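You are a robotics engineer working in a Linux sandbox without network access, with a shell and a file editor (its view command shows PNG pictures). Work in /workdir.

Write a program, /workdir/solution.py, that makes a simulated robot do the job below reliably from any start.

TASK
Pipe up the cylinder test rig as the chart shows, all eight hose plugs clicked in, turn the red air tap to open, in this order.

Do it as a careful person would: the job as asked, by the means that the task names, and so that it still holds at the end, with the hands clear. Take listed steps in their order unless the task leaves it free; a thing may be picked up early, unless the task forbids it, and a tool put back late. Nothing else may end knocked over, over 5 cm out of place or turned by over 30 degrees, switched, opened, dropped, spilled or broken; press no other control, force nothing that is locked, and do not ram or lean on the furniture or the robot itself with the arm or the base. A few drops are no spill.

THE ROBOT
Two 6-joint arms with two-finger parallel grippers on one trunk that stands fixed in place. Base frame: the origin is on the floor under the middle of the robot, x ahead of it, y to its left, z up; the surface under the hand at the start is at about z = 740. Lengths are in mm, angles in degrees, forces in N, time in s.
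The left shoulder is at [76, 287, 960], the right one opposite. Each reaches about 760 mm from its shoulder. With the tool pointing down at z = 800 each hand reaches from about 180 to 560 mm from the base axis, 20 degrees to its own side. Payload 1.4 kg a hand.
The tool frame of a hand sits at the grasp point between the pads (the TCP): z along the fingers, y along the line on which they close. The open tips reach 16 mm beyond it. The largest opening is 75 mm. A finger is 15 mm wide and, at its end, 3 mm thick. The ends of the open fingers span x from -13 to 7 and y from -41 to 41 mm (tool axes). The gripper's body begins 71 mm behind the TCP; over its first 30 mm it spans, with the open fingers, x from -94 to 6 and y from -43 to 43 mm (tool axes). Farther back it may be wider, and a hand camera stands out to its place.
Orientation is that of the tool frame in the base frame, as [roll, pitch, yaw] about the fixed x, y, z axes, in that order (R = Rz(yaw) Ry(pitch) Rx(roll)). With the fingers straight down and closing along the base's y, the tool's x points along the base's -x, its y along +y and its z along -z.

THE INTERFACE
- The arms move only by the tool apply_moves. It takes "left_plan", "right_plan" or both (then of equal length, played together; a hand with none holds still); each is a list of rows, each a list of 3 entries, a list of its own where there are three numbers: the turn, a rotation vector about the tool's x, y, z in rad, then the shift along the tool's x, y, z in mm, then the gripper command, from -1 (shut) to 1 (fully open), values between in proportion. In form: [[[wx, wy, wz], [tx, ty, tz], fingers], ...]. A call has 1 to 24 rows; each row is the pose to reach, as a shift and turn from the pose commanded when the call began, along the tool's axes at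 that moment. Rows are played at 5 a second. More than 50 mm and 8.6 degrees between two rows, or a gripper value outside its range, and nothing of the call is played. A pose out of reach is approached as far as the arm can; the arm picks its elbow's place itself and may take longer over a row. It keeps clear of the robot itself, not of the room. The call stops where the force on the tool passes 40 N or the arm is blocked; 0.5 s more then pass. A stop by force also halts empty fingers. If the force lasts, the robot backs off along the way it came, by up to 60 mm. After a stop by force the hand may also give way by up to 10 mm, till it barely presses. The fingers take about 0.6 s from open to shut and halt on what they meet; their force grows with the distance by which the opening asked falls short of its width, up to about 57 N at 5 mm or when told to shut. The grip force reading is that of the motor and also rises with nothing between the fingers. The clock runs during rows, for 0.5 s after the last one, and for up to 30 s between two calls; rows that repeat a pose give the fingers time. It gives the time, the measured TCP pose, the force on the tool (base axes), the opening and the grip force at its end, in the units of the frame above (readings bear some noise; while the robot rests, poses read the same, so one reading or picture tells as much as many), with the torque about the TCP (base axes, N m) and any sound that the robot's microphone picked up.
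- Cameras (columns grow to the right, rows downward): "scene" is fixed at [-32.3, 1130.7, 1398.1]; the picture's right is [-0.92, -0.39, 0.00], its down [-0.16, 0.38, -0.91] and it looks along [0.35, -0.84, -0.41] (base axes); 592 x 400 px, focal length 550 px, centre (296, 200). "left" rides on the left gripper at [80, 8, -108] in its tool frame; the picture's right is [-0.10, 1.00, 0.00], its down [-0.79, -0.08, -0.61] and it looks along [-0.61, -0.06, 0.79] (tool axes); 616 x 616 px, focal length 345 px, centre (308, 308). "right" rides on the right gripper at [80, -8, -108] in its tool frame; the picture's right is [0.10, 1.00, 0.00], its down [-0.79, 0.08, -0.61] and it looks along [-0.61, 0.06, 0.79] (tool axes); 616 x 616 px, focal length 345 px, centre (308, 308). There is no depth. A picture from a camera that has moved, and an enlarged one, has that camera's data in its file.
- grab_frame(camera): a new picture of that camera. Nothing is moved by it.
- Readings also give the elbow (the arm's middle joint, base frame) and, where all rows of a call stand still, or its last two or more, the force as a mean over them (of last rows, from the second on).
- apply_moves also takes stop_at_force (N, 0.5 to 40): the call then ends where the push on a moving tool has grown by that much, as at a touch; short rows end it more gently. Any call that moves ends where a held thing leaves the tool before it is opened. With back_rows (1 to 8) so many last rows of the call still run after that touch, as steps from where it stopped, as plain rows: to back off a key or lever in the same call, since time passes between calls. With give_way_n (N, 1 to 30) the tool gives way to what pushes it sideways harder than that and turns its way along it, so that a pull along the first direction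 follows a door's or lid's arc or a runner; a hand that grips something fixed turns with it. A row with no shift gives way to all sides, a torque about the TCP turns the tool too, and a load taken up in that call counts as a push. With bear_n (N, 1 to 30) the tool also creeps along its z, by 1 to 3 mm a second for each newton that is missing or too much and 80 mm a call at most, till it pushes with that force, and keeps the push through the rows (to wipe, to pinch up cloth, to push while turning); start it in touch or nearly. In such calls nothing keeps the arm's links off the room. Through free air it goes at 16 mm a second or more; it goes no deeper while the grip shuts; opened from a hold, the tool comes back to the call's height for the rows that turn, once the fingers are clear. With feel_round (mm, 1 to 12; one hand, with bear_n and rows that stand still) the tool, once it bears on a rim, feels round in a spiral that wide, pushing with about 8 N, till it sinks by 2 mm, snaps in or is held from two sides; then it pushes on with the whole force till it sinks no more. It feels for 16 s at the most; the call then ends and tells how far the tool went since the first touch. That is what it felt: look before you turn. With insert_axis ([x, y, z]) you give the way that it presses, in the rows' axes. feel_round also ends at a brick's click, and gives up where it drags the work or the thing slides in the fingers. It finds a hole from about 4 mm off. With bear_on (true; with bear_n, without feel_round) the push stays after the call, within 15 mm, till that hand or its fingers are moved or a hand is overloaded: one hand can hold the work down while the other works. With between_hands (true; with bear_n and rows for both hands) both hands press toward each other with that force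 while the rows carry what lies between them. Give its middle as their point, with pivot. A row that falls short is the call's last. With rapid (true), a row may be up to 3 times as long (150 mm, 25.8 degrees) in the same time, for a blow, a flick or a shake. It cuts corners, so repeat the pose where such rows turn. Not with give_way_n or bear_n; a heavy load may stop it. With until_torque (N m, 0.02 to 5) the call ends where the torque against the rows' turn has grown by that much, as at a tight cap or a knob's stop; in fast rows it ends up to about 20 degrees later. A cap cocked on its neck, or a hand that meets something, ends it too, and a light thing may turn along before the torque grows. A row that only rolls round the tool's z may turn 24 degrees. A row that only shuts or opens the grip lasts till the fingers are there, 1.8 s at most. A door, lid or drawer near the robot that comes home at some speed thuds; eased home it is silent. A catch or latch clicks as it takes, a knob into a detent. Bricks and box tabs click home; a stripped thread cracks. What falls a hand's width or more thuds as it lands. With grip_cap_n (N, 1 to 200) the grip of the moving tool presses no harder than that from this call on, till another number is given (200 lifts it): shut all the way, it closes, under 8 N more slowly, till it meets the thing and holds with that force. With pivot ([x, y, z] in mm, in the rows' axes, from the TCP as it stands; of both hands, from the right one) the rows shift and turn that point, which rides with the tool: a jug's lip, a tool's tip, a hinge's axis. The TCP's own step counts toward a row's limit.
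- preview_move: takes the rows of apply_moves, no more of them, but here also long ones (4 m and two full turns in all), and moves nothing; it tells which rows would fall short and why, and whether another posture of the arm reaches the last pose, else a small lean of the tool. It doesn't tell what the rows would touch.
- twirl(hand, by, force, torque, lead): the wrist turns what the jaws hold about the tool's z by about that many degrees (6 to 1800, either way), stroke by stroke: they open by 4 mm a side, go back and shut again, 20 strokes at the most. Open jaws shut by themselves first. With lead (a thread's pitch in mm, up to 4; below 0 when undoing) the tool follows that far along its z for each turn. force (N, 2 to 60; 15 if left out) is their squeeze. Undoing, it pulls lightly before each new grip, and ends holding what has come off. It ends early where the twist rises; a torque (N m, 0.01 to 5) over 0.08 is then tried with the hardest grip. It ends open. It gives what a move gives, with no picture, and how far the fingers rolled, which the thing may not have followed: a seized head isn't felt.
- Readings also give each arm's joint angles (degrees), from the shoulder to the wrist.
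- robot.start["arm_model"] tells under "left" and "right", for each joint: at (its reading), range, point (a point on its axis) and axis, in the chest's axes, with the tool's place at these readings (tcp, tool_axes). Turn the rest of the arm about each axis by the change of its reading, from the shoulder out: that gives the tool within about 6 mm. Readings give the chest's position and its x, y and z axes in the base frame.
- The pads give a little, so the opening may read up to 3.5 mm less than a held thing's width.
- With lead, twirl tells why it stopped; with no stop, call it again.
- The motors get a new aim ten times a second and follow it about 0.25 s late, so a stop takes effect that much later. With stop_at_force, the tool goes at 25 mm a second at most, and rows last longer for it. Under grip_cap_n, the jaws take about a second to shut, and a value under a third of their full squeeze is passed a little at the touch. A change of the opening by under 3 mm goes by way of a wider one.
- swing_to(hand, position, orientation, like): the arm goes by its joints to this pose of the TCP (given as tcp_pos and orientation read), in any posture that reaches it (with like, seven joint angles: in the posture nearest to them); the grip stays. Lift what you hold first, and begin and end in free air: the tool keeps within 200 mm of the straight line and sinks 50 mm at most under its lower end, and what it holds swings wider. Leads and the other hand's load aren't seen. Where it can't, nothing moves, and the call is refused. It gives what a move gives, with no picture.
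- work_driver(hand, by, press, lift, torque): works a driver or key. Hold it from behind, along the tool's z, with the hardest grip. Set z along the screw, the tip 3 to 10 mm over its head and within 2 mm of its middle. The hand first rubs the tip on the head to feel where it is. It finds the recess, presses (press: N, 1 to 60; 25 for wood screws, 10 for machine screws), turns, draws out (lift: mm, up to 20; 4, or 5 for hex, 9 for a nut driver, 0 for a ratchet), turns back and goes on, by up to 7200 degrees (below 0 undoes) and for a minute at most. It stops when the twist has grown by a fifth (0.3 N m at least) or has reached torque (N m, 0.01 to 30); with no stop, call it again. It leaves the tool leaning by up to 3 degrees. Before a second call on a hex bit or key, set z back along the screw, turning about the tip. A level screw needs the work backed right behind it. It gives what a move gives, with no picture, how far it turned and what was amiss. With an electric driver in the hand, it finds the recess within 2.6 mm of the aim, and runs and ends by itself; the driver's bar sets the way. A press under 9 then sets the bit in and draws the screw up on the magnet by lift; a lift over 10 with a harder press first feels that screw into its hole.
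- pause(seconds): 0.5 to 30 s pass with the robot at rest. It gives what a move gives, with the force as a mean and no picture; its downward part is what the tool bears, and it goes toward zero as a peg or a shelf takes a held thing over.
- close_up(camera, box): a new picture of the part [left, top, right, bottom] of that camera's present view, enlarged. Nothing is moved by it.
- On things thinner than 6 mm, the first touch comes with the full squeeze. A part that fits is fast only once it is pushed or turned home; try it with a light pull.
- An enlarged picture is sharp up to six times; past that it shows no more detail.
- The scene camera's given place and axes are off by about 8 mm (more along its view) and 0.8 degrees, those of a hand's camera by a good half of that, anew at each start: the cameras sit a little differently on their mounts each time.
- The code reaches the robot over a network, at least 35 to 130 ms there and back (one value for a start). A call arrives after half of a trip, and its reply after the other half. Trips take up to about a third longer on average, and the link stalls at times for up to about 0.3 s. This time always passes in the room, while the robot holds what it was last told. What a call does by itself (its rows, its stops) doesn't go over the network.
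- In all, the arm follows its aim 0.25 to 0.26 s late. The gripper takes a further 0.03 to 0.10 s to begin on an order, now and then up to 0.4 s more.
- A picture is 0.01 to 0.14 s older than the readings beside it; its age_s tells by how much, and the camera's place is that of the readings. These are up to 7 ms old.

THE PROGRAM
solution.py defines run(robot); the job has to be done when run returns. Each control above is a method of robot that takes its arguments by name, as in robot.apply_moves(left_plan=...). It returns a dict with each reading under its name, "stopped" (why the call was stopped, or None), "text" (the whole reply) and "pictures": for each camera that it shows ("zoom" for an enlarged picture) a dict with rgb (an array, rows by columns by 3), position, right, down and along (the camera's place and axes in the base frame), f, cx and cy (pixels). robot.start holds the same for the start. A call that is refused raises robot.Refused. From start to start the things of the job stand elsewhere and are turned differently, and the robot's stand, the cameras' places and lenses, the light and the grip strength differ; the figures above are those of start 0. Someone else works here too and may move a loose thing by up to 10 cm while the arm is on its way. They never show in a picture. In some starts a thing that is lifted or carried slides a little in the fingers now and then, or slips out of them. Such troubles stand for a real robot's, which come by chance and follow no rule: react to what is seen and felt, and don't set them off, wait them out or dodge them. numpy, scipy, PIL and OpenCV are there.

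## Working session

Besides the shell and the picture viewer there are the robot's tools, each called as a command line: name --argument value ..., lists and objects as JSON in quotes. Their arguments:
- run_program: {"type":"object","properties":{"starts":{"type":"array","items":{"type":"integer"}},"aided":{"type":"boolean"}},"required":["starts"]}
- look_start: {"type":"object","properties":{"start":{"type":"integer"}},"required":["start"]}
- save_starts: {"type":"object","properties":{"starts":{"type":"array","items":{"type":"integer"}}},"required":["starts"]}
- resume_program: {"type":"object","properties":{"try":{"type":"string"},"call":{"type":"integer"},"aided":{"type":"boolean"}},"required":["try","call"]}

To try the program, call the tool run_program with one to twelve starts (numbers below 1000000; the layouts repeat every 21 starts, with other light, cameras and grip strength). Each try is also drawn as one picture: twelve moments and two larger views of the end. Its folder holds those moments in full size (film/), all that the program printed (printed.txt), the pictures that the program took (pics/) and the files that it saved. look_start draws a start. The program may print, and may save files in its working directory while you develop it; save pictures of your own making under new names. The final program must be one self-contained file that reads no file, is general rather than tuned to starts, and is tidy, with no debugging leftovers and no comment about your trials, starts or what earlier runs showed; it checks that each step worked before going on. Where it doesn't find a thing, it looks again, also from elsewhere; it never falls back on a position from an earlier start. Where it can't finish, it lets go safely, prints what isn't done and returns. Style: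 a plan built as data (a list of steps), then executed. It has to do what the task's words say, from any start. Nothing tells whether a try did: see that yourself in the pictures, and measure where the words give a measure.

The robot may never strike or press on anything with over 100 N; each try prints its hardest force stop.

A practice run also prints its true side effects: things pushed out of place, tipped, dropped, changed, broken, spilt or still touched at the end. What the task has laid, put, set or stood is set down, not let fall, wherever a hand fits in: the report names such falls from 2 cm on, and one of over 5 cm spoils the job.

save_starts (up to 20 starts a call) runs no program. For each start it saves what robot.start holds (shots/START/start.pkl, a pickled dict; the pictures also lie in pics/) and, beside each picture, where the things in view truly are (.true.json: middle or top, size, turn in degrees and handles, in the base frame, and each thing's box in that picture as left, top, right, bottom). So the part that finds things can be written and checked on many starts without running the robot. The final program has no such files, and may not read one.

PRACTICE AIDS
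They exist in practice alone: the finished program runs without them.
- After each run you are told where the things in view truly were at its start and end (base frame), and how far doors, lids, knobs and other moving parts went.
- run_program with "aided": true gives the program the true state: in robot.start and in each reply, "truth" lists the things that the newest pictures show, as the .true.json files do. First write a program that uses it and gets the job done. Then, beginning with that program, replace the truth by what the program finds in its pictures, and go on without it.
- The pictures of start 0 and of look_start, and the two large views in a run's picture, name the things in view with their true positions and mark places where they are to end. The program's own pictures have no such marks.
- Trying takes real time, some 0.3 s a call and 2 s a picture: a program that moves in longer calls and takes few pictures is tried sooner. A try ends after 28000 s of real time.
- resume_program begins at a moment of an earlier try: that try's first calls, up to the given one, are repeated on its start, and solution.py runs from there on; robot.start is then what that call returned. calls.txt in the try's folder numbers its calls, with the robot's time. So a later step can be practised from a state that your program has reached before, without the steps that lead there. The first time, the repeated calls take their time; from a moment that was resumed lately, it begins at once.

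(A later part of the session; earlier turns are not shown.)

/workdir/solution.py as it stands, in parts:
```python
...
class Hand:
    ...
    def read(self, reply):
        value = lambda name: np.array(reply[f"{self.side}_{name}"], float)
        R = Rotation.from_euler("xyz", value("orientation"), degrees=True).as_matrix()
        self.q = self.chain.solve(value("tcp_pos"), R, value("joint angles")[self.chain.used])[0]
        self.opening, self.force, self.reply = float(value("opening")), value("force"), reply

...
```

```bash
cd /workdir; for s in 70 69 80 72 77; do echo == $s; grep -E 'STEP|PRINT|press|survey|by tube|no grip|checked| tap|STOP|laid' runs/043_start$s/log.txt | cut -c1-230; done
```

```text
== 70
STEP make room right #0 t0
STEP find the rig left #1 t3
STEP blue hose into A left #21 t31
 survey #29 open True covered True False ['[-205.2  329.3  748.7] az18 t90 s0.73 d[-1.2  0.3  0.7] Ty106t90', '[-220.   381.   748.6] az18 t90 s0.72 d[-2.   1.   0.6] Ty106t90'] other [array([-94., 445.]), array([-95., 390.])]
 laid
 survey #56 open True covered False False ['[-220.3  380.2  749.1] az17 t91 s0.74 d[-2.3  0.2  1.1] Ty106t90', '[-205.4  328.1  749. ] az18 t90 s0.73 d[-1.4 -0.9  1. ] Ty106t90'] other [array([-29., 365.]), array([  3., 471.])]
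  press A True [ 0.2 -0.3  4.8] (-1,0,-5.3|4) (0,3,-8.6|5) (0,3,-11.7|12) (-0,3,-16.4|14) (-0,0,-13.2|-0) (-0,-1,-12.1|-6) (0,0,-13.2|2)
STEP blue hose into 2 left #94 t135
  press 2 True [-0.5  0.7  3.4] (-0,1,-4.6|5) (-1,0,-8.4|6) (-1,1,-9.9|11) (-2,2,-11.5|14) (-2,2,-16.3|13) (1,1,-12.9|-1) (1,-0,-11.9|-6) (1,2,-13.1|-0)
STEP yellow hose into B left #131 t185
 survey #138 open True covered False False ['[-31.8 365.  747.7] az-0 t86 s0.74 d[ 0.2  1.  -0.3] Ty89t90', '[ -2.2 473.  747.7] az-31 t87 s0.73 d[ 0.8  1.  -0.3] Ty60t90'] other []
 no grip
 laid
 survey #164 open True covered False False ['[-111.6  364.9  748.4] az1 t87 s0.77 d[0.4 0.9 0.4] Ty91t90', '[-64.1 497.7 749. ] az-41 t88 s0.72 d[-0.1  0.7  1. ] Ty48t90'] other []
  press B True [-0.1  0.   3.1] (-0,2,-4.5|5) (-2,1,-9.6|8) (-2,1,-10.7|11) (-1,2,-11.9|14) (-3,1,-16.1|14) (0,2,-12.8|2) (2,1,-12.0|-6) (0,2,-13.0|1)
STEP yellow hose into 1 left #202 t284
  press 1 True [-0.5 -0.1  3.4] (-1,1,-4.7|4) (-1,2,-9.4|9) (-1,3,-11.2|12) (-2,4,-16.7|15) (-1,0,-13.0|1) (-0,-1,-12.2|-4) (-1,0,-13.5|3)
STEP make room left #242 t337
STEP find the rig right #243 t341
STEP yellow hose into D right #263 t368
 survey #269 open True covered False False ['[-170.2  -61.9  748.4] az-0 t89 s0.85 d[ 0.8 -1.9  0.4] Ty90t90', '[-170.1 -115.5  748. ] az-0 t88 s0.85 d[ 0.9 -1.5  0. ] Ty90t90'] other [array([-135., -229.]), array([-126., -283.])]
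  press D True [0.7 0.2 3.6] (-1,-1,-6.4|3) (-1,-2,-9.5|8) (-1,-2,-11.6|9) (-3,-2,-17.4|13) (-0,0,-13.4|4) (-0,1,-12.1|-10) (-1,0,-13.5|4)
STEP yellow hose into 3 right #303 t423
  press 3 True [ 0.9 -0.1  3.3] (0,-0,-4.5|5) (0,-1,-7.9|7) (0,-1,-10.0|9) (-1,-2,-12.6|11) (-1,-2,-17.5|16) (1,-1,-11.7|1) (2,0,-10.2|-7) (1,-0,-12.0|1)
STEP blue hose into C right #341 t472
 survey #348 open True covered False False ['[-139.6 -229.9  747.7] az11 t88 s0.86 d[ 1.4 -0.9 -0.3] Ty100t90', '[-130.4 -283.   747.7] az11 t89 s0.85 d[ 0.6 -1.  -0.3] Ty100t90'] other []
  press C True [1.4 0.1 4.5] (-1,-1,-5.6|5) (-1,-1,-9.2|8) (-1,-2,-12.7|12) (-1,-2,-16.0|12) (-1,-0,-13.5|-2) (-1,0,-12.7|-8) (-1,-1,-13.6|1)
STEP blue hose into 4 right #388 t536
  press 4 True [-0.5 -0.1  3.2] (-1,1,-5.3|5) (0,-2,-8.0|8) (-1,-1,-9.9|9) (-1,-1,-11.7|13) (-1,-1,-16.3|16) (0,0,-11.6|0) (0,1,-10.3|-5) (-0,0,-11.8|1)
STEP check the plugs right #429 t582
STEP open the air tap right #442 t606
 tap -4 [0.0]
 tap -68 [-63.8]
 tap -90 [-90.0]
STEP take the hand clear right #472 t651
PRINT The rig is piped up and the tap is open.
== 69
STEP make room right #0 t0
STEP find the rig left #1 t3
STEP blue hose into A left #21 t34
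 survey #29 open True covered False True ['[-115.1  330.1  747.1] az20 t88 s0.71 d[ 0.9  0.1 -0.9] Ty110t90', '[-137.2  383.5  747.8] az18 t85 s0.68 d[-3.2  1.5 -1.2] Ty108t87'] other [array([-223.,  396.]), array([-205.,  447.])]
  press A True [ 0.3 -0.8  3.8] (-1,0,-5.0|6) (-2,0,-9.1|10) (-2,1,-10.8|11) (-2,1,-16.0|12) (-1,-0,-12.9|1) (-0,-1,-11.6|-8) (-1,0,-13.0|2)
STEP blue hose into 2 left #66 t96
   # 96 apply_moves STOP: stopped in row 2 (left hand): the arm was blocked; the commanded pose is now the measured one {'heard': 'snap'}
  press 2 True [-0.1 -0.   4.6] (-1,0,-5.3|5) (-2,0,-9.4|7) (-3,-0,-11.8|11) (-0,1,-12.8|0) (-0,1,-13.1|2) (1,1,-11.0|-4) (-0,0,-13.2|2)
STEP yellow hose into B left #102 t146
 survey #109 open True covered False False ['[-226.2  396.6  747.8] az-18 t88 s0.85 d[-2.2  0.6 -0.2] Ty71t90', '[-206.1  447.5  747.6] az-17 t89 s0.83 d[ 0.9  0.5 -0.4] Ty73t90'] other []
  press B True [-0.1  0.   4.9] (-1,0,-5.4|4) (-1,0,-9.9|7) (-1,0,-11.3|10) (-2,-1,-12.7|13) (-2,-0,-17.4|15) (1,1,-13.3|1) (1,1,-12.0|-4) (1,1,-13.4|1)
STEP yellow hose into 1 left #149 t209
  press 1 True [-0.4 -0.5  3.6] (-1,-0,-4.3|6) (-1,1,-8.7|7) (-1,1,-10.6|11) (-2,1,-12.4|13) (-3,1,-17.1|15) (-1,-1,-12.7|0) (0,-1,-11.3|-4) (-1,-1,-12.7|1)
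STEP make room left #188 t263
STEP find the rig right #189 t267
STEP yellow hose into D right #211 t300
 survey #218 open True covered False False ['[-234.4  -80.1  748.2] az20 t89 s0.85 d[-2.4 -2.1  0.2] Ty110t90', '[-213.  -129.6  747.8] az21 t88 s0.84 d[-0.  -1.6 -0.2] Ty110t90'] other [array([ -98., -163.]), array([ -78., -213.]
 no grip
 laid
 survey #246 open True covered False False ['[-234.5 -155.3  747.9] az-16 t88 s0.80 d[-0.5 -1.3  0.9] Ty74t90', '[-231.5 -125.9  748.9] az-3 t83 s0.76 d[-0.5 -0.9 -0.1] Ty89t85'] other [array([ -75., -210.])]
  press D True [0.4 0.1 3.4] (-1,-0,-5.4|5) (-2,-0,-9.3|4) (-3,0,-12.3|10) (-6,0,-15.0|13) (-6,-0,-20.1|12) (-0,-0,-13.4|1) (1,-0,-11.3|-7) (1,-1,-13.6|2)
STEP yellow hose into 3 right #285 t405
   # 315 apply_moves STOP: stopped in row 2 (right hand): the arm was blocked; the commanded pose is now the measured one {'heard': 'snap'}
  press 3 True [-0.2 -0.4  3.1] (-0,-0,-4.6|6) (-1,-0,-9.5|8) (-2,0,-12.3|11) (-3,-0,-15.2|13) (-1,2,-12.3|2) (-0,1,-12.9|4) (2,0,-9.6|-3) (-0,1,-12.5|1)
STEP blue hose into C right #321 t452
 survey #329 open True covered False False ['[-101.  -164.2  747.9] az21 t87 s0.73 d[-3.  -3.2 -0.1] Ty111t90', '[ -82.2 -214.1  748. ] az21 t88 s0.70 d[-3.2 -2.1 -0. ] Ty111t90'] other []
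 no grip
 laid
 survey #356 open True covered False False ['[-231.6 -163.8  748. ] az-0 t89 s0.84 d[ 0.4 -0.8  0. ] Ty90t90', '[-194.9 -280.8  748.4] az34 t89 s0.68 d[0.1 0.2 0.4] Ty124t90'] other []
  press C True [-0.4  0.1  3.6] (-1,-0,-6.3|5) (-2,-0,-10.2|7) (-2,-1,-12.5|11) (-4,0,-15.8|11) (-5,-1,-19.2|14) (-0,-0,-14.0|2) (1,-0,-12.0|-8) (-1,0,-13.7|-2)
STEP blue hose into 4 right #393 t559
  press 4 True [-0.6 -0.6  2.8] (1,-0,-4.7|4) (0,-1,-9.3|5) (0,-1,-12.1|9) (-0,-1,-13.7|12) (-1,-2,-18.9|14) (1,0,-12.0|1) (2,0,-9.8|-5) (1,0,-12.1|2)
STEP check the plugs right #438 t614
STEP open the air tap right #451 t637
 tap 3 [0.0]
 tap -70 [-67.4]
 tap -87 [-90.0]
STEP take the hand clear right #481 t686
PRINT The rig is piped up and the tap is open.
== 80
STEP make room right #0 t0
STEP find the rig left #1 t2
STEP blue hose into A left #21 t31
 survey #29 open True covered False True ['[-81.2 422.3 747.9] az4 t85 s0.62 d[-2.2  3.3 -1.1] Ty95t87', '[-78.6 376.5 747.9] az1 t87 s0.52 d[-2.6  2.5 -0.1] Ty91t90'] other [array([-149.,  457.]), array([-153.,  401.])]
 no grip
 laid
 survey #56 open True covered False False ['[-220.2  334.7  747.6] az-22 t88 s0.72 d[ 1.8 -0.3 -0.4] Ty68t90', '[-210.   383.2  747.9] az-16 t87 s0.71 d[ 1.   0.2 -0.1] Ty74t90'] other [array([-148.,  456.]), array([-153.,  401.])
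  press A True [-0.3 -0.4  3.7] (-1,0,-3.7|4) (-1,2,-8.2|6) (-1,2,-9.7|10) (-1,1,-12.6|10) (-2,1,-15.3|16) (-1,-1,-12.8|1) (0,-0,-11.3|-9) (-0,-0,-12.7|1)
STEP blue hose into 2 left #92 t132
   # 125 apply_moves STOP: stopped in row 2 (left hand): the arm was blocked; the commanded pose is now the measured one {'heard': 'snap'}
  press 2 True [-0.1 -0.7  4.4] (-0,-1,-4.4|4) (-1,-1,-8.5|8) (-1,-0,-10.3|12) (0,0,-12.2|-1) (0,-1,-12.4|3) (1,-1,-10.8|-6) (0,-1,-12.3|3)
STEP yellow hose into B left #131 t182
 survey #138 open True covered False False ['[-153.2  456.4  748. ] az-8 t87 s0.76 d[-2.2  1.4  0. ] Ty84t90', '[-158.4  401.8  747.8] az-6 t88 s0.73 d[ 0.6  0.8 -0.2] Ty83t90'] other []
  press B True [0.4 0.2 4.3] (0,1,-5.0|6) (-0,1,-9.1|6) (-0,1,-10.4|10) (-1,0,-11.7|14) (-2,-0,-16.0|14) (0,1,-13.1|2) (1,2,-12.1|-5) (1,1,-13.0|1)
STEP yellow hose into 1 left #179 t244
  press 1 True [-0.8  0.3  4.7] (-0,-0,-5.9|4) (-1,-0,-8.7|9) (-1,1,-9.8|12) (-1,1,-10.9|13) (-2,1,-15.5|16) (-0,-1,-12.3|1) (0,-2,-10.9|-5) (-0,-2,-12.6|1)
STEP make room left #221 t298
STEP find the rig right #222 t302
STEP yellow hose into D right #239 t328
 survey #247 open False covered True True ['[-234.9  -52.5  748.1] az-25 t86 s0.78 d[-2.9 -2.5  0.1] Ty-114t87', '[-217.3  -37.6  748.2] az-61 t91 s0.73 d[-3.3 -2.6 -0.8] Ty-152t97'] other [array([-229., -192.]), array([-136., -23
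 laid
 survey #276 open True covered False True ['[-189.8 -180.8  748.6] az-15 t89 s0.78 d[-1.8 -0.8 -4.4] Ty-105t94', '[-190.4 -298.2  748.6] az13 t89 s0.77 d[-3.4 -0.2  0.6] Ty-79t90'] other [array([-137., -237.]), array([-223., -191.
  press D True [ 0.  -0.1  4. ] (-0,-1,-4.4|4) (-1,-1,-9.5|9) (-0,-2,-12.0|12) (-2,-3,-18.4|12) (-0,0,-12.9|1) (1,1,-10.7|-4) (-0,1,-13.1|3)
STEP yellow hose into 3 right #316 t437
   # 350 apply_moves STOP: stopped in row 2 (right hand): the arm was blocked; the commanded pose is now the measured one {}
   # 351 apply_moves STOP: stopped in row 4 (right hand): the arm was blocked; the commanded pose is now the measured one {}
   # 352 apply_moves STOP: stopped in row 6 (right hand): the arm was blocked; the commanded pose is now the measured one {'heard': 'snap'}
  press 3 True [-0.2  0.1  3.7] (-0,-0,-3.5|4) (-1,-0,-8.7|8) (0,0,-6.2|0) (-0,1,-7.1|2) (0,0,-11.3|0) (1,-1,-11.8|4) (1,1,-8.8|-5) (2,-1,-11.7|4)
STEP blue hose into C right #358 t487
 survey #365 open True covered False False ['[-221.1 -194.8  748.3] az52 t89 s0.79 d[-0.1  0.2  0.3] Ty142t90', '[-137.4 -235.   749.2] az71 t91 s0.76 d[-4.4 -1.   1.2] Ty163t90'] other []
  press C True [-0.1 -0.2  3.8] (-1,-1,-5.9|5) (-1,-1,-9.9|8) (-2,-1,-11.7|11) (-3,-2,-17.5|12) (0,-0,-13.6|2) (0,1,-12.0|-4) (-0,-0,-13.2|0)
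STEP blue hose into 4 right #402 t548
  press 4 True [ 0.1 -0.3  4.7] (0,-1,-6.2|4) (-0,-2,-9.3|8) (-0,-1,-10.7|11) (-1,-2,-16.1|13) (0,-1,-12.0|3) (1,0,-9.2|-5) (-1,1,-11.5|2)
STEP check the plugs right #446 t598
STEP open the air tap right #459 t621
 tap 4 [0.0]
 tap -70 [-66.8]
 tap -86 [-90.0]
 tap -87 [-90.0]
STEP take the hand clear right #507 t693
PRINT The rig is piped up and the tap is open.
== 72
STEP make room right #0 t0
STEP find the rig left #1 t3
STEP blue hose into A left #21 t29
 survey #27 open True covered False False ['[-223.2  296.9  747.5] az-18 t86 s0.79 d[-1.2 -0.1 -0.5] Ty70t90', '[-205.3  347.7  747.8] az-18 t87 s0.78 d[-1.3  0.7 -0.2] Ty70t90'] other [array([-75., 413.]), array([-78., 467.])]
  press A True [-0.3 -0.1  4.6] (-1,1,-4.7|6) (-2,1,-8.0|7) (-2,0,-10.3|12) (-3,0,-14.7|12) (-0,0,-13.1|-2) (0,0,-12.9|-8) (-1,0,-13.2|1)
STEP blue hose into 2 left #68 t91
  press 2 True [ 0.7 -0.   4.9] (-0,0,-4.6|5) (-1,0,-8.3|8) (-1,1,-10.4|12) (-2,2,-15.4|12) (1,-0,-13.2|1) (2,1,-12.3|-6) (1,1,-13.2|1)
STEP yellow hose into B left #109 t145
 survey #116 open True covered False False ['[-80.2 412.6 747.9] az5 t88 s0.81 d[-0.2  0.6 -0.1] Ty94t90', '[-86.3 467.  747.9] az4 t87 s0.79 d[-2.3  1.  -0.1] Ty94t90'] other []
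  press B True [ 0.5 -0.6  3.4] (-2,1,-4.4|6) (-2,1,-8.7|7) (-3,2,-9.8|11) (-3,1,-11.5|10) (-3,2,-14.9|14) (-0,1,-12.6|-1) (1,-1,-12.2|-8) (-0,1,-13.2|1)
STEP yellow hose into 1 left #155 t204
  press 1 True [0.7 0.6 4.4] (-1,-0,-4.8|6) (-1,0,-8.0|8) (-2,-0,-9.7|12) (-3,-0,-14.6|14) (-1,-1,-12.9|2) (1,-1,-12.3|-4) (-0,-1,-12.7|2)
STEP make room left #199 t262
STEP find the rig right #200 t266
STEP yellow hose into D right #220 t293
 survey #226 open True covered False False ['[-197.6 -113.3  747.4] az25 t86 s0.77 d[-1.6 -1.3 -0.6] Ty116t90', '[-221.   -64.9  747.9] az25 t87 s0.76 d[-2.  -0.9 -0.1] Ty116t90'] other [array([-182., -240.]), array([-174., -187.]
 no grip
 laid
 survey #251 open True covered False False ['[-234.3 -105.8  748.9] az15 t88 s0.80 d[-1.3 -1.8  0.9] Ty105t90', '[-223.4 -140.2  749.1] az3 t90 s0.79 d[-1.4 -1.2  1.1] Ty93t90'] other [array([-173., -186.]), array([-182., -239.])]
  press D True [-0.1 -0.9  4.3] (0,-1,-4.8|5) (-1,-1,-8.9|7) (-1,-2,-12.2|10) (-2,-3,-17.8|13) (-0,0,-13.2|1) (1,1,-11.3|-7) (1,-0,-13.0|-2)
STEP yellow hose into 3 right #285 t387
   # 323 apply_moves STOP: stopped in row 2 (right hand): the arm was blocked; the commanded pose is now the measured one {'heard': 'snap'}
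  press 3 True [-0.6  0.6  4.6] (1,-1,-3.8|6) (0,-1,-8.2|8) (0,-2,-10.0|11) (-2,-2,-12.6|14) (0,0,-11.5|2) (0,1,-11.8|2) (1,2,-9.4|-3) (0,1,-11.9|3)
STEP blue hose into C right #329 t437
 survey #336 open True covered False False ['[-186.2 -238.7  747.5] az-8 t84 s0.79 d[-1.2 -1.7 -0.5] Ty81t90', '[-177.3 -185.5  747.9] az-9 t86 s0.78 d[-1.3 -1.5 -0.1] Ty81t90'] other []
  press C True [ 0.2 -0.4  3.7] (-0,-2,-5.4|5) (-0,-2,-8.6|6) (-1,-2,-10.9|10) (-1,-3,-16.8|13) (-1,0,-13.1|-0) (-0,1,-11.9|-11) (-0,-0,-13.3|3)
STEP blue hose into 4 right #373 t497
  press 4 True [0.  0.6 4.4] (0,-1,-3.8|6) (0,-2,-8.3|9) (0,-2,-10.0|11) (-1,-2,-15.3|11) (-0,0,-11.6|1) (0,1,-10.0|-3) (-0,0,-11.8|3)
STEP check the plugs right #410 t540
STEP open the air tap right #423 t562
 tap 4 [0.0]
 tap -71 [-67.5]
 tap -91 [-90.0]
STEP take the hand clear right #454 t611
PRINT The rig is piped up and the tap is open.
== 77
STEP make room right #0 t0
STEP find the rig left #1 t3
STEP blue hose into A left #21 t31
 survey #27 open True covered False False ['[-85.5 314.5 747.7] az-11 t89 s0.76 d[-2.5  1.5 -0.3] Ty80t90', '[-76.5 367.3 747.7] az-10 t89 s0.76 d[-2.5  1.3 -0.3] Ty80t90'] other [array([-217.,  445.]), array([-216.,  390.])]
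  press A True [-0.9 -0.3  4.2] (-1,0,-4.8|6) (-1,1,-8.3|7) (-1,2,-10.4|11) (-1,1,-12.1|14) (-2,2,-16.9|13) (-2,-1,-12.2|1) (-1,-1,-11.1|-5) (-1,0,-12.3|-1)
STEP blue hose into 2 left #68 t96
PRINT blue hose into 2: the blue plug has slipped out of the fingers
  press 2 True [-0.9  0.4  3.8] (-1,-0,-4.5|4) (-2,-1,-8.7|7) (-2,-1,-11.7|12) (-3,0,-16.6|12) (-0,-1,-12.9|2) (1,1,-11.2|-2) (0,1,-12.7|2)
STEP yellow hose into B left #125 t176
 survey #132 open True covered False False ['[-220.5  390.7  748.1] az0 t89 s0.81 d[-2.5  1.7  0.1] Ty91t90', '[-221.5  443.9  748.5] az2 t88 s0.76 d[-2.5  0.9  0.5] Ty91t90'] other []
  press B True [-0.6  0.9  3.6] (0,0,-5.0|4) (-1,-0,-9.7|8) (-1,-1,-11.6|11) (-1,-1,-13.0|13) (-1,-0,-17.5|13) (-0,-0,-13.2|-1) (0,1,-12.0|-5) (0,1,-13.5|-0)
STEP yellow hose into 1 left #168 t234
  press 1 True [-0.5  0.4  3.5] (-1,1,-4.8|5) (-1,2,-9.2|6) (-1,2,-11.3|11) (-1,2,-12.9|14) (-3,3,-18.2|13) (-1,-1,-12.7|2) (-0,-2,-11.1|-5) (-1,-1,-13.0|2)
STEP make room left #202 t283
STEP find the rig right #203 t287
STEP yellow hose into D right #223 t317
 survey #230 open True covered False False ['[-210.6  -87.3  748.5] az6 t89 s0.76 d[-2.6 -1.3  0.5] Ty96t90', '[-204.8 -140.8  748.8] az6 t89 s0.74 d[-2.8 -1.8  0.8] Ty96t90'] other [array([ -38., -173.]), array([ -44., -226.])]
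   # 260 apply_moves STOP: stopped in row 2 (right hand): the arm was blocked; the commanded pose is now the measured one {}
   # 261 apply_moves STOP: stopped in row 4 (right hand): the arm was blocked; the commanded pose is now the measured one {'heard': 'snap'}
  press D True [-0.8 -0.1  3.5] (0,0,-4.6|4) (0,-1,-8.3|6) (0,-1,-10.8|10) (1,0,-8.8|0) (1,0,-12.6|0) (0,1,-12.5|0) (1,2,-11.2|-5) (1,1,-12.8|4)
STEP yellow hose into 3 right #267 t382
   # 298 apply_moves STOP: stopped in row 2 (right hand): the arm was blocked; the commanded pose is now the measured one {}
   # 299 apply_moves STOP: stopped in row 4 (right hand): the arm was blocked; the commanded pose is now the measured one {'heard': 'snap'}
  press 3 True [-0.4  0.5  3.3] (1,-1,-3.7|6) (1,-2,-7.6|7) (0,-2,-10.2|12) (1,0,-7.5|0) (1,0,-11.7|0) (0,1,-11.7|2) (1,1,-9.2|-5) (1,-0,-11.7|2)
STEP blue hose into C right #305 t433
 survey #312 open True covered False False ['[ -41.2 -172.4  747.8] az-7 t87 s0.70 d[-2.2 -2.4 -0.2] Ty84t90', '[ -47.5 -225.9  747.8] az-6 t87 s0.70 d[-2.5 -1.9 -0.2] Ty84t90'] other []
 no grip
 laid
 survey #339 open True covered False False ['[-172.9 -164.3  747.7] az0 t87 s0.80 d[ 0.1 -0.3 -0.3] Ty90t90', '[-154.7 -259.9  747.7] az21 t88 s0.73 d[-0.7  0.1 -0.3] Ty110t90'] other []
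  press C True [0.2 0.3 3.4] (0,-2,-5.0|3) (-1,-2,-9.0|6) (-0,-2,-11.4|12) (-1,-4,-15.6|11) (-2,-4,-18.0|16) (-1,0,-13.8|-2) (-1,1,-12.8|-4) (0,-1,-13.8|2)
STEP blue hose into 4 right #374 t543
  press 4 True [0.3 0.3 4.6] (1,-1,-4.2|6) (1,-2,-8.0|6) (0,-2,-10.2|12) (0,-3,-15.3|12) (-0,0,-12.1|2) (0,1,-10.6|-3) (0,0,-11.7|2)
STEP check the plugs right #412 t591
STEP open the air tap right #425 t614
 tap 5 [0.0]
 tap -72 [-67.2]
 tap -90 [-90.0]
STEP take the hand clear right #454 t663
PRINT The rig is piped up and the tap is open.
```

View /workdir/runs/043_start77/film.png

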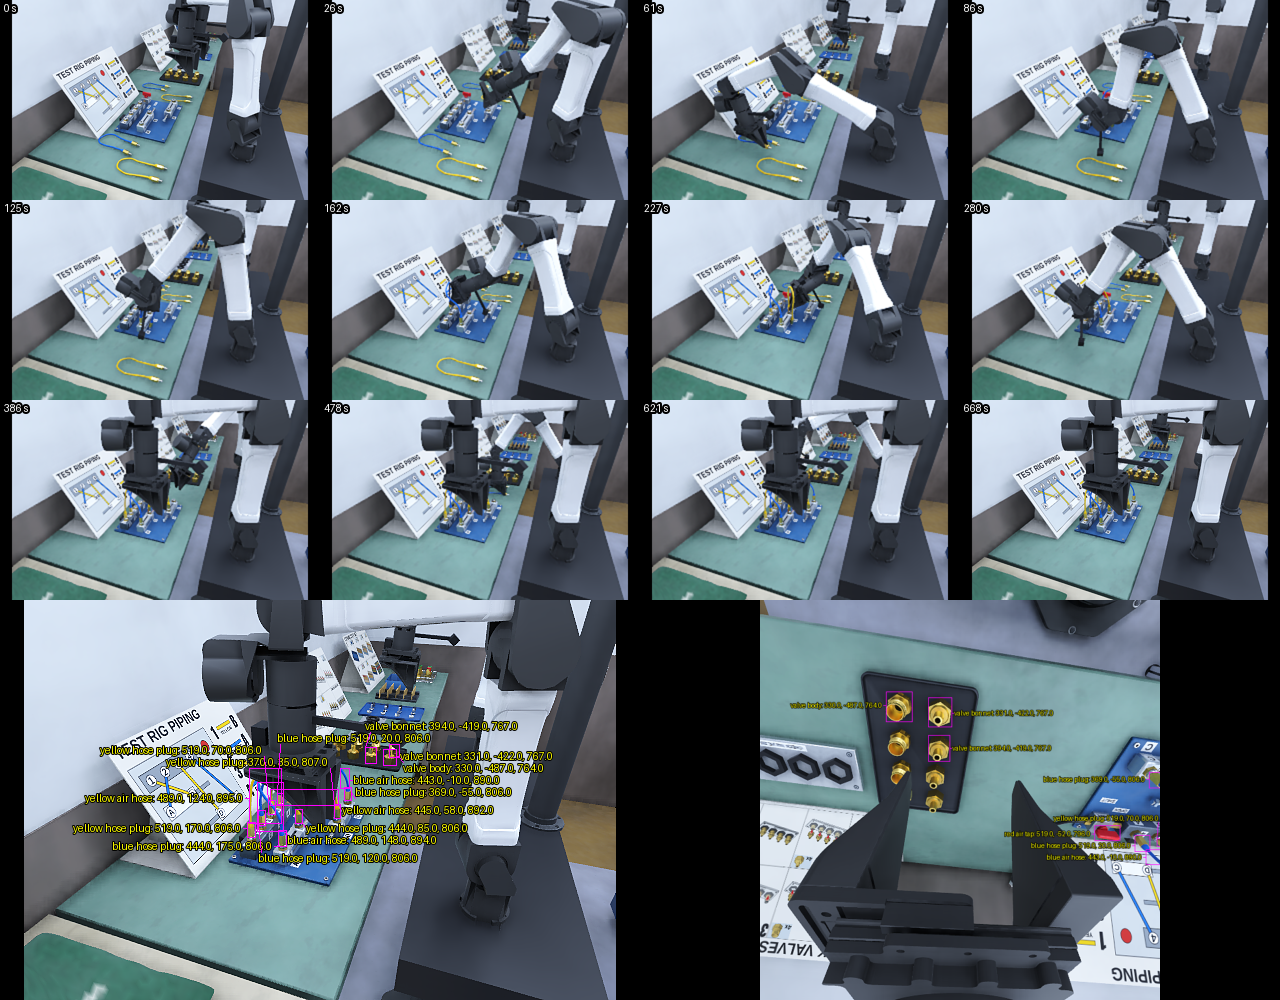

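```bash
cd /workdir && cat src/a_geom.py src/c_plug.py; cat mk.sh
```

```text
"""Pipes up the cylinder test rig as its chart shows and then opens the air tap.

All places are given in the rig's own frame: the origin is on the floor under the tap's
pivot, x points to the chart, y to the left, z up (mm). Each hand learns from pictures of
the rig where it truly is in that frame.
"""
import itertools
from functools import lru_cache, partial
from typing import NamedTuple

import cv2
import numpy as np
from scipy.optimize import least_squares
from scipy.spatial.distance import cdist
from scipy.spatial.transform import Rotation

EX, EY, UP = np.eye(3)

# ---------------------------------------------------------------- the things of the job

TABLE_Z, PLATE_Z, SOCKET_Z = 740.0, 750.0, 796.0
SOCKETS = {"1": (0, 225), "2": (0, 175), "3": (0, 125), "4": (0, 75),
           "A": (-75, 230), "B": (-75, 140), "C": (-150, 0), "D": (-150, 90)}
# Headings from which a hand comes to each socket, in order of choice.
APPROACHES = {"A": (-65, -55, -75, -45), "2": (5, -5, 15, -15), "B": (42, 38, 34, 30, 22),
              "1": (-65, -55, -75, -45), "D": (58, 65, 50, 40), "3": (70, 65, 60, 55),
              "C": (70, 60, 80, 50), "4": (90, 80, 70, 60)}
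RIG_MIDDLE = np.array([-70.0, 110.0, 770.0])
TAP_HANDLE, TAP_OPEN = np.array([0.0, 0.0, 799.0]), -90

# A plug, measured from the middle of its hexagon toward the hose: its radius along the way,
# where it has round rims (and how many points stand for each), where its flanks are sampled.
PLUG_TIP, HEX_FRONT, HEX_REAR, PLUG_REAR, HEX_R = -27.5, -10.5, 8.6, 18.5, 8.08
PROFILE = np.array([(PLUG_TIP, 1.7), (-26.3, 3.0), (-14.51, 3.0), (-14.5, 6.85),
                    (HEX_REAR - 0.01, 7.0), (HEX_REAR, 5.9), (13.5, 5.9), (PLUG_REAR, 3.85)])
RIMS = ((PLUG_TIP, 8), (-26.3, 8), (-14.51, 8), (-14.5, 28), (PLUG_REAR, 10))
FLANKS = (-25.5, -24, -22.5, -17.5, -16.2, -13.7, -12.6, -11.5, 10.5, 12, 14, 15.2, 16.4, 17.6)
SEAT_DEPTH, HOSE_LENGTH, COLOURS = 13.0, 265.0, ("blue", "yellow")
# The fingers' opening to get round a plug, to do so in a tight spot, and while they hold it.
AROUND_PLUG, CLOSE_TO_PLUG, ON_PLUG = 27.0, 20.5, 13.0


# ---------------------------------------------------------------- geometry

def unit(v):
    return v / np.linalg.norm(v, axis=-1, keepdims=True)


def turn(vector):
    """The rotation matrix of a rotation vector."""
    return cv2.Rodrigues(np.asarray(vector, float).reshape(3, 1))[0]


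def turn_vector(matrix):
    return Rotation.from_matrix(matrix).as_rotvec()


def apart(p0, R0, p1, R1):
    """How far two poses are apart, in mm, counting a radian as 300 mm."""
    return max(np.linalg.norm(p1 - p0), 300 * np.linalg.norm(cv2.Rodrigues(R0.T @ R1)[0]))


def attitude(yaw, lean):
    """Tool axes for a heading and a lean of the fingers forward from straight down."""
    return turn(UP * np.radians(yaw)) @ turn(-EY * np.radians(lean)) @ np.diag([-1.0, 1, -1])


def socket(name):
    return np.array([*SOCKETS[name], SOCKET_Z], float)


def seat(name):
    """Where the middle of a plug is once it has clicked into a socket."""
    return socket(name) - (PLUG_TIP + SEAT_DEPTH) * UP


class Chain:
    """The six joints of an arm, as the robot itself reckons with them."""

    def __init__(self, model, chest):
        self.used = [i for i, axis in enumerate(model["axis"]) if np.any(axis)]
        self.at = np.array(model["at"])[self.used]
        self.low, self.high = np.array(model["range"])[self.used].T
        self.points = np.array(model["point"])[self.used] + chest
        self.axes = unit(np.array(model["axis"])[self.used])
        self.tcp = np.array(model["tcp"]) + chest
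        self.tool = turn(turn_vector(np.array(model["tool_axes"]).T))

    def links(self, q):
        """The tool's place and axes, and a point on and the axis of each joint."""
        R, t, points, axes = np.eye(3), np.zeros(3), [], []
        for point, axis, angle in zip(self.points, self.axes, np.radians(q - self.at)):
            points.append(R @ point + t)
            axes.append(R @ axis)
            R = R @ turn(axis * angle)
            t = points[-1] - R @ point
        return R @ self.tcp + t, R @ self.tool, np.array(points), np.array(axes)

    def pose(self, q):
        return self.links(q)[:2]

    def solve(self, p, R, q, limits=(-np.inf, np.inf), offsets=0.0):
        """Joint angles near q for a pose, and by about how many mm they miss it."""
        for _ in range(40):
            now, axes_now, points, axes = self.links(q + offsets)
            miss = np.r_[p - now, 200 * turn_vector(R @ axes_now.T)]
            if np.linalg.norm(miss) < 0.02:
                break
            J = np.r_[np.cross(axes, now - points).T, 200 * axes.T]
            step = np.degrees(np.linalg.solve(J.T @ J + 25 * np.eye(6), J.T @ miss))
            q = np.clip(q + step * min(1, 20 / np.abs(step).max()), *limits)
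        return q, np.linalg.norm(miss)


# ---------------------------------------------------------------- plugs in a picture

def ramp(values, low, high):
    return np.clip((values - low) / (high - low), 0, 1).astype(np.float32)


def disc(radius):
    return cv2.getStructuringElement(cv2.MORPH_ELLIPSE, (2 * int(radius) + 1,) * 2)


def colour_maps(rgb, scale):
    """How much each pixel looks like brass, steel or a hose, at scale pixels per mm."""
    smooth = blur(rgb, max(0.6, 0.15 * scale))
    r, g, b = np.moveaxis(smooth, 2, 0)
    amber = 0.4 * r + 0.6 * g
    warmth = (amber - b) / (amber + b + 20)
    warm = ramp(warmth, 0.04, 0.15) * ramp(g / (r + 1), 0.45, 0.6)
    enclosed = cv2.morphologyEx(warm, cv2.MORPH_CLOSE, disc(min(4.5 * scale, 15)))
    warm = np.maximum(warm, enclosed * ramp(r, 170, 210))
    return {"warm": warm, "brass": warm * (1 - 0.9 * ramp(warmth, 0.44, 0.58) * ramp(r, 90, 140)),
            "yellow": warm * ramp(warmth, 0.3, 0.46), "blue": ramp(-warmth, 0.25, 0.38),
            "steel": ramp(warmth, -0.25, -0.14) * ramp(r / (g + 1), 0.76, 0.9) * (1 - warm),
            "edges": np.dstack([12 * np.sqrt(smooth + 4), 100 * np.minimum(warmth, 0.3)])}


class Plug:
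    """What is known of a plug: its hexagon's middle, its axis toward the hose, the doubt."""

    def __init__(self, colour, middle, axis, doubt, score=0.0):
        self.colour, self.middle, self.axis = colour, np.asarray(middle, float), axis
        self.doubt, self.score = doubt, score

    def at(self, s):
        return self.middle + np.multiply.outer(s, self.axis)

    def changed(self, by, doubt):
        return Plug(self.colour, self.middle + by[:3], unit(self.axis + by[3:6]), doubt, self.score)

    def loosened(self, shift, degrees):
        return self.changed(np.zeros(6), self.doubt + spread(shift, degrees))

    def carried(self, p, R):
        """The same plug in a frame in which its present frame has the pose p, R."""
        both = np.kron(np.eye(2), R)
        return Plug(self.colour, p + R @ self.middle, R @ self.axis,
                    both @ self.doubt @ both.T, self.score)


def spread(shift, degrees):
    return np.diag(np.r_[np.ones(3) * shift, np.ones(3) * np.radians(degrees)] ** 2)


def grid(along, across, radius):
    return np.array([(s, w, max(radius ** 2 - w ** 2, 0) ** 0.5) for s in along for w in across])


# Patches on and around a plug (mm along, across, toward the eye), the map that they show or
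# don't show, and their weight.
PATCHES = [
    (grid((-12.5, -7, -1, 3, 6.5), (-5.3, -2, 2, 5.3), 7), "brass", True, 4.0),
    (grid((-11, -5, 1, 7), (-10, 10), 0), "warm", False, 1.5),
    (grid((-18.5, -22), (-5.5, 0, 5.5), 7), "warm", False, 1.5),
    (grid((-19, -21, -23, -25), (-1, 1), 3), "steel", True, 0.7),
    (grid((17, 21), (-7.5, 7.5), 0), "warm", False, 0.7),
    (grid((12, 14.5), (-2.5, 0, 2.5), 5.5), "hose", True, 2.0),
    (grid((18, 21, 24, 27), (0,), 3), "hose", True, 0.8),
]


def likeness(maps, view, colour, states):
    """From 0 to 1: how much the picture looks like plugs in these states (middle, axis)."""
    middle, axis = states[:, :3], states[:, 3:]
    side = unit(np.cross(axis, view.t - middle) + 1e-9)
    uv = view.pixels(middle)[:, None]
    ways = view.pixels(middle[:, None] + np.stack([axis, side, np.cross(side, axis)], 1)) - uv
    beyond = ways.copy()
    beyond[:, 2] *= np.sign((axis * (view.t - middle)).sum(1, keepdims=True))
    total = 0
    for points, name, wanted, weight in PATCHES:
        at = uv + points @ (ways if wanted else beyond)
        share = sample(maps[colour if name == "hose" else name], at).mean(1)
        total = total + weight * np.log(0.05 + 0.95 * (share if wanted else 1 - share))
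    return np.exp(total / sum(patch[3] for patch in PATCHES))


def search_near(maps, view, prior, uv):
    """The plug that the prior allows and that best matches the picture near a pixel."""
    random = np.random.default_rng(0)
    firm, mean = np.linalg.inv(prior.doubt), np.r_[prior.middle, prior.axis]
    near = np.linalg.inv(prior.doubt[:3, :3] + 9 * np.eye(3))
    ray = view.ray(uv)
    reach = ray @ near @ (prior.middle - view.t) / (ray @ near @ ray)
    spot = view.t + reach * ray
    if reach < 60 or (spot - prior.middle) @ near @ (spot - prior.middle) > 16:
        return None
    place = np.linalg.inv(firm[:3, :3] + (np.eye(3) - 0.999 * np.outer(ray, ray)) / 4)
    axes = unit(random.multivariate_normal(prior.axis, 2 * prior.doubt[3:, 3:], 1200))
    slides = random.uniform(-7, 7, (1200, 1)) * (np.trace(prior.doubt[:3, :3]) > 40)
    start = place @ (firm[:3, :3] @ (prior.middle - spot)) + spot
    states = np.c_[random.multivariate_normal(start, place, 1200) + slides * axes, axes]
    for _ in range(5):
        scores = likeness(maps, view, prior.colour, states)
        merit = scores - 0.004 * np.einsum("ni,ij,nj->n", states - mean, firm, states - mean)
        order = np.argsort(-merit)[:40]
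        best = states[order][states[order, 3:] @ states[order[0], 3:] > 0.6]
        states = random.multivariate_normal(best.mean(0), 1.5 * np.cov(best.T, ddof=0)
                                            + spread(0.4, 2.5), 300)
        states[:, 3:] = unit(states[:, 3:])
    return Plug(prior.colour, best[:, :3].mean(0), unit(best[:, 3:].mean(0)), prior.doubt,
                scores[order[0]])


def outline(plug, eye, roll, gripped):
    """The visible edges of a plug: points on them, their directions, which are the hexagon's."""
    side = unit(np.cross(plug.axis, eye - plug.middle))
    axes = np.array([side, np.cross(side, plug.axis), plug.axis])
    bits = []
    for s, count in RIMS:
        radius = PROFILE[np.abs(PROFILE[:, 0] - s).argmin(), 1]
        bits += [(radius * np.cos(a), radius * np.sin(a), s, -np.sin(a), np.cos(a), 0, 0)
                 for a in (np.arange(count) + 0.5) * 2 * np.pi / count]
    for s in FLANKS:
        radius, wider = np.interp([s, s + 0.1], *PROFILE.T)
        bits += [(sign * radius, 0, s, sign * (wider - radius), 0, 0.1, 0) for sign in (-1, 1)]
    corners = [HEX_R * np.array([np.cos(a), np.sin(a)]) for a in roll + np.arange(7) * np.pi / 3]
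    for a, b in zip(corners, corners[1:]):
        bits += [(*a, s, 0, 0, 1, 1) for s in (-9.5, -8, -4, 0, 4, 7.5)]
        bits += [(*(a + part * (b - a)), s, *(b - a), 0, 1)
                 for part in (0.14, 0.38, 0.62, 0.86) for s in (HEX_FRONT, HEX_REAR)]
    bits = np.array(bits)
    X, sight = bits[:, :3], unit(axes @ (eye - plug.middle) - bits[:, :3])
    passed = X + sight * np.array([0.5, 1.2, 2.5, 4, 6, 9, 12])[:, None, None]
    solid = np.interp(passed[..., 2], *PROFILE.T, left=0, right=0)
    seen = (np.hypot(passed[..., 0], passed[..., 1]) > solid - 0.15).all(0)
    seen &= ~((bits[:, 6] > 0) & (bits[:, 5] > 0) & (X[:, 1] < -0.5))
    seen &= np.linalg.norm(np.cross(unit(bits[:, 3:6]), sight), axis=1) > 0.5
    if gripped:
        seen &= (X[:, 2] < -7) | (np.abs(X[:, 0]) < 5.6)
    return plug.middle + X[seen] @ axes, unit(bits[seen, 3:6]) @ axes, bits[seen, 6]


def fit_outline(maps, view, prior, plug, roll, gripped, reaches):
    """Fits a plug's edges to a picture, beginning at plug; tells how well they then lie."""
    scale = view.f / view.depth(plug.middle)
    firm = np.diag([0.0] * 6 + [25.0])
    firm[:6, :6] = np.linalg.inv(prior.doubt)
    firm[3:6, 3:6] += 1e3 * np.outer(plug.axis, plug.axis)
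    aim = prior.axis if prior.axis.any() else unit(np.linalg.solve(firm[3:6, 3:6], plug.axis))
    for reach in reaches:
        X, along, angular = outline(plug, view.t, roll, gripped)
        uv, normal = view.edge_normals(X, along, along)
        misses, strength = find_edges(maps["edges"], uv, normal, max(reach * scale, 1.5), 2,
                                      max(0.5, 0.1 * scale))
        found = (strength > 0) & view.shows(uv)
        slope = edge_slopes(view, X, normal)
        twist = np.cross(X - plug.middle, slope)
        J = np.c_[slope, np.cross(twist, plug.axis), -angular * (twist @ plug.axis)][found]
        tolerance = max(0.2 * reach * scale, 0.35)
        step, information = robust_step(J, misses[found], tolerance, 2 * tolerance, firm,
                                        np.r_[prior.middle - plug.middle, aim - plug.axis, 0])
        plug, roll = plug.changed(step, np.linalg.inv(information + firm)[:6, :6]), roll + step[6]
    left_over = (misses[found] - J @ step) / (1.5 * tolerance)
    agreed = np.tanh(strength[found] / 8) / (1 + left_over ** 2)
    return agreed.sum() / len(X), plug, roll


def find_plugs(view, prior, distance, gripped=False):
    """The plugs in a view that agree with a prior, the likeliest first."""
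    scale = view.f / distance
    maps = colour_maps(view.rgb, scale)
    solid = (blur(maps["brass"], 0.9 * scale) > 0.5).astype(np.uint8)
    radius = cv2.distanceTransform(solid, cv2.DIST_L2, 5)
    rough, plugs = [], []
    for _ in range(40):
        _, size, _, uv = cv2.minMaxLoc(radius)
        if size < 2.6 * scale:
            break
        cv2.circle(radius, uv, int(1.8 * size) + 1, 0, -1)
        rough.append(search_near(maps, view, prior, np.array(uv, float)))
    for plug in sorted(filter(None, rough), key=lambda p: -p.score):
        ray = unit(plug.middle - view.t)
        if plug.score < 0.55 or any(np.linalg.norm(np.cross(ray, other.middle - view.t)) < 11
                                    for other in plugs):
            continue
        toward = unit(ray - ray @ plug.axis * plug.axis)
        tilts = [by for by in (0, -0.18, 0.18, -0.4, 0.4, -0.7, 0.7)
                 if by ** 2 <= 4 * toward @ prior.doubt[3:, 3:] @ toward]
        fits = [fit_outline(maps, view, prior, plug.changed(np.r_[0, 0, 0, by * toward], None),
                            roll, gripped, (2.5, 1.6, 1.0))
                for by in tilts for roll in np.radians([30, 10, 50])]
        fits = [fit_outline(maps, view, prior, *fit[1:], gripped, (1.2, 0.8, 0.6, 0.6))
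                for fit in sorted(fits, key=lambda fit: -fit[0])[:3]]
        share, fitted, _ = max(fits, key=lambda fit: fit[0])
        alike = {colour: likeness(maps, view, colour, np.r_[fitted.middle, fitted.axis][None])[0]
                 for colour in COLOURS}
        if max(alike, key=alike.get) == prior.colour:
            fitted.score = plug.score * share ** 0.5
            plugs.append(fitted)
    return sorted(plugs, key=lambda p: -p.score)


def lying_plugs(view):
    """The plugs that lie on the table in a view."""
    anywhere = [-100, 100, TABLE_Z + 8], np.zeros(3), spread([300, 400, 2], [60, 60, 4])
    return [plug for colour in COLOURS
            for plug in find_plugs(view, Plug(colour, *anywhere), 1.1 * (view.t[2] - TABLE_Z))]


def beside_rig(X, side, nearest, farthest):
    """Whether places lie on the table to the left (1) or right (-1) of the rig's middle."""
    x, y, _ = np.moveaxis(X - RIG_MIDDLE, -1, 0)
    return (np.abs(x + 20) < 200) & (nearest < side * y) & (side * y < farthest)


def open_table(view, side, plugs):
    """Where each pixel lies on the table, and those on one side of it where yellow is hose."""
    X = view.at_height(np.dstack(np.indices(view.rgb.shape[:2])[::-1]), TABLE_Z + 4)
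    mask = beside_rig(X, side, 160, 410)
    for plug in plugs:
        if plug.colour == "blue":
            mask &= np.linalg.norm(X - plug.at(-3.0), axis=2) > 19
    return X, mask


def trace_tubes(view, side, plugs):
    """Places along the tube of each colour on one side of the table."""
    (X, table), maps = open_table(view, side, plugs), colour_maps(view.rgb, 1.0)
    return {name: X[table & (maps[name] > 0.1)][::4] for name in COLOURS}


def lower_tubes(view, side, plugs, scale):
    """The colours of the tubes that the other one cuts in two where they meet, in a close view."""
    (_, table), maps = open_table(view, side, plugs), colour_maps(view.rgb, scale)
    tubes = [cv2.morphologyEx(np.uint8(table & tube), cv2.MORPH_CLOSE, disc(1.7 * scale))
             for tube in (maps["blue"] > 0.05, maps["warm"] > 0.3)]
    meeting = cv2.dilate(tubes[0], disc(2.5 * scale)) & cv2.dilate(tubes[1], disc(2.5 * scale))
    count, crossings = cv2.connectedComponents(cv2.dilate(meeting, disc(7 * scale)))
    lower = set()
    for (colour, tube), crossing in itertools.product(zip(COLOURS, tubes), range(1, count)):
        pieces = cv2.connectedComponents(tube * (crossings == crossing))[1]
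        if (np.bincount(pieces.ravel())[1:] > 15 * scale ** 2).sum() > 1:
            lower.add(colour)
    return lower
#!/bin/bash
cd /workdir; for f in src/[a-y]_*.py; do cat $f; echo; echo; done > solution.py; cat dev/dbg.py "$@" >> solution.py; python3 -m py_compile solution.py
```

```bash
cd /workdir && cat > final.sh <<'EOF'
#!/bin/bash
cd /workdir
python3 - <<'PY'
import glob
parts=[open(f).read().strip('\n') for f in sorted(glob.glob('src/[a-y]_*.py'))]
open('solution.py','w').write('\n\n\n'.join(parts)+'\n')
PY
python3 -m py_compile solution.py; awk 'length>100{print FILENAME": "FNR": "length}' solution.py
python3 -m pyflakes solution.py 2>/dev/null; grep -n -i -E 'open\(|pickle|truth|trial[^ ,.)]|debug' solution.py; wc -l solution.py; md5sum solution.py
EOF
chmod +x final.sh; ./final.sh; cp solution.py final_044.py
```

```text
1272:def lies_open(plugs):
1454:        return (plug is wanted and room > 15, room) if lies_open(mine.plugs) else plug.axis[2]
1457:        light = lies_open(mine.plugs) and not mine.covered and count < 2
1537:        if (lies_open(mine.plugs) and not covered or shifts > 5) and take(hand, plug, choices):
1739 solution.py
809b6f4cddb963936f4b614b530e2046  solution.py
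```

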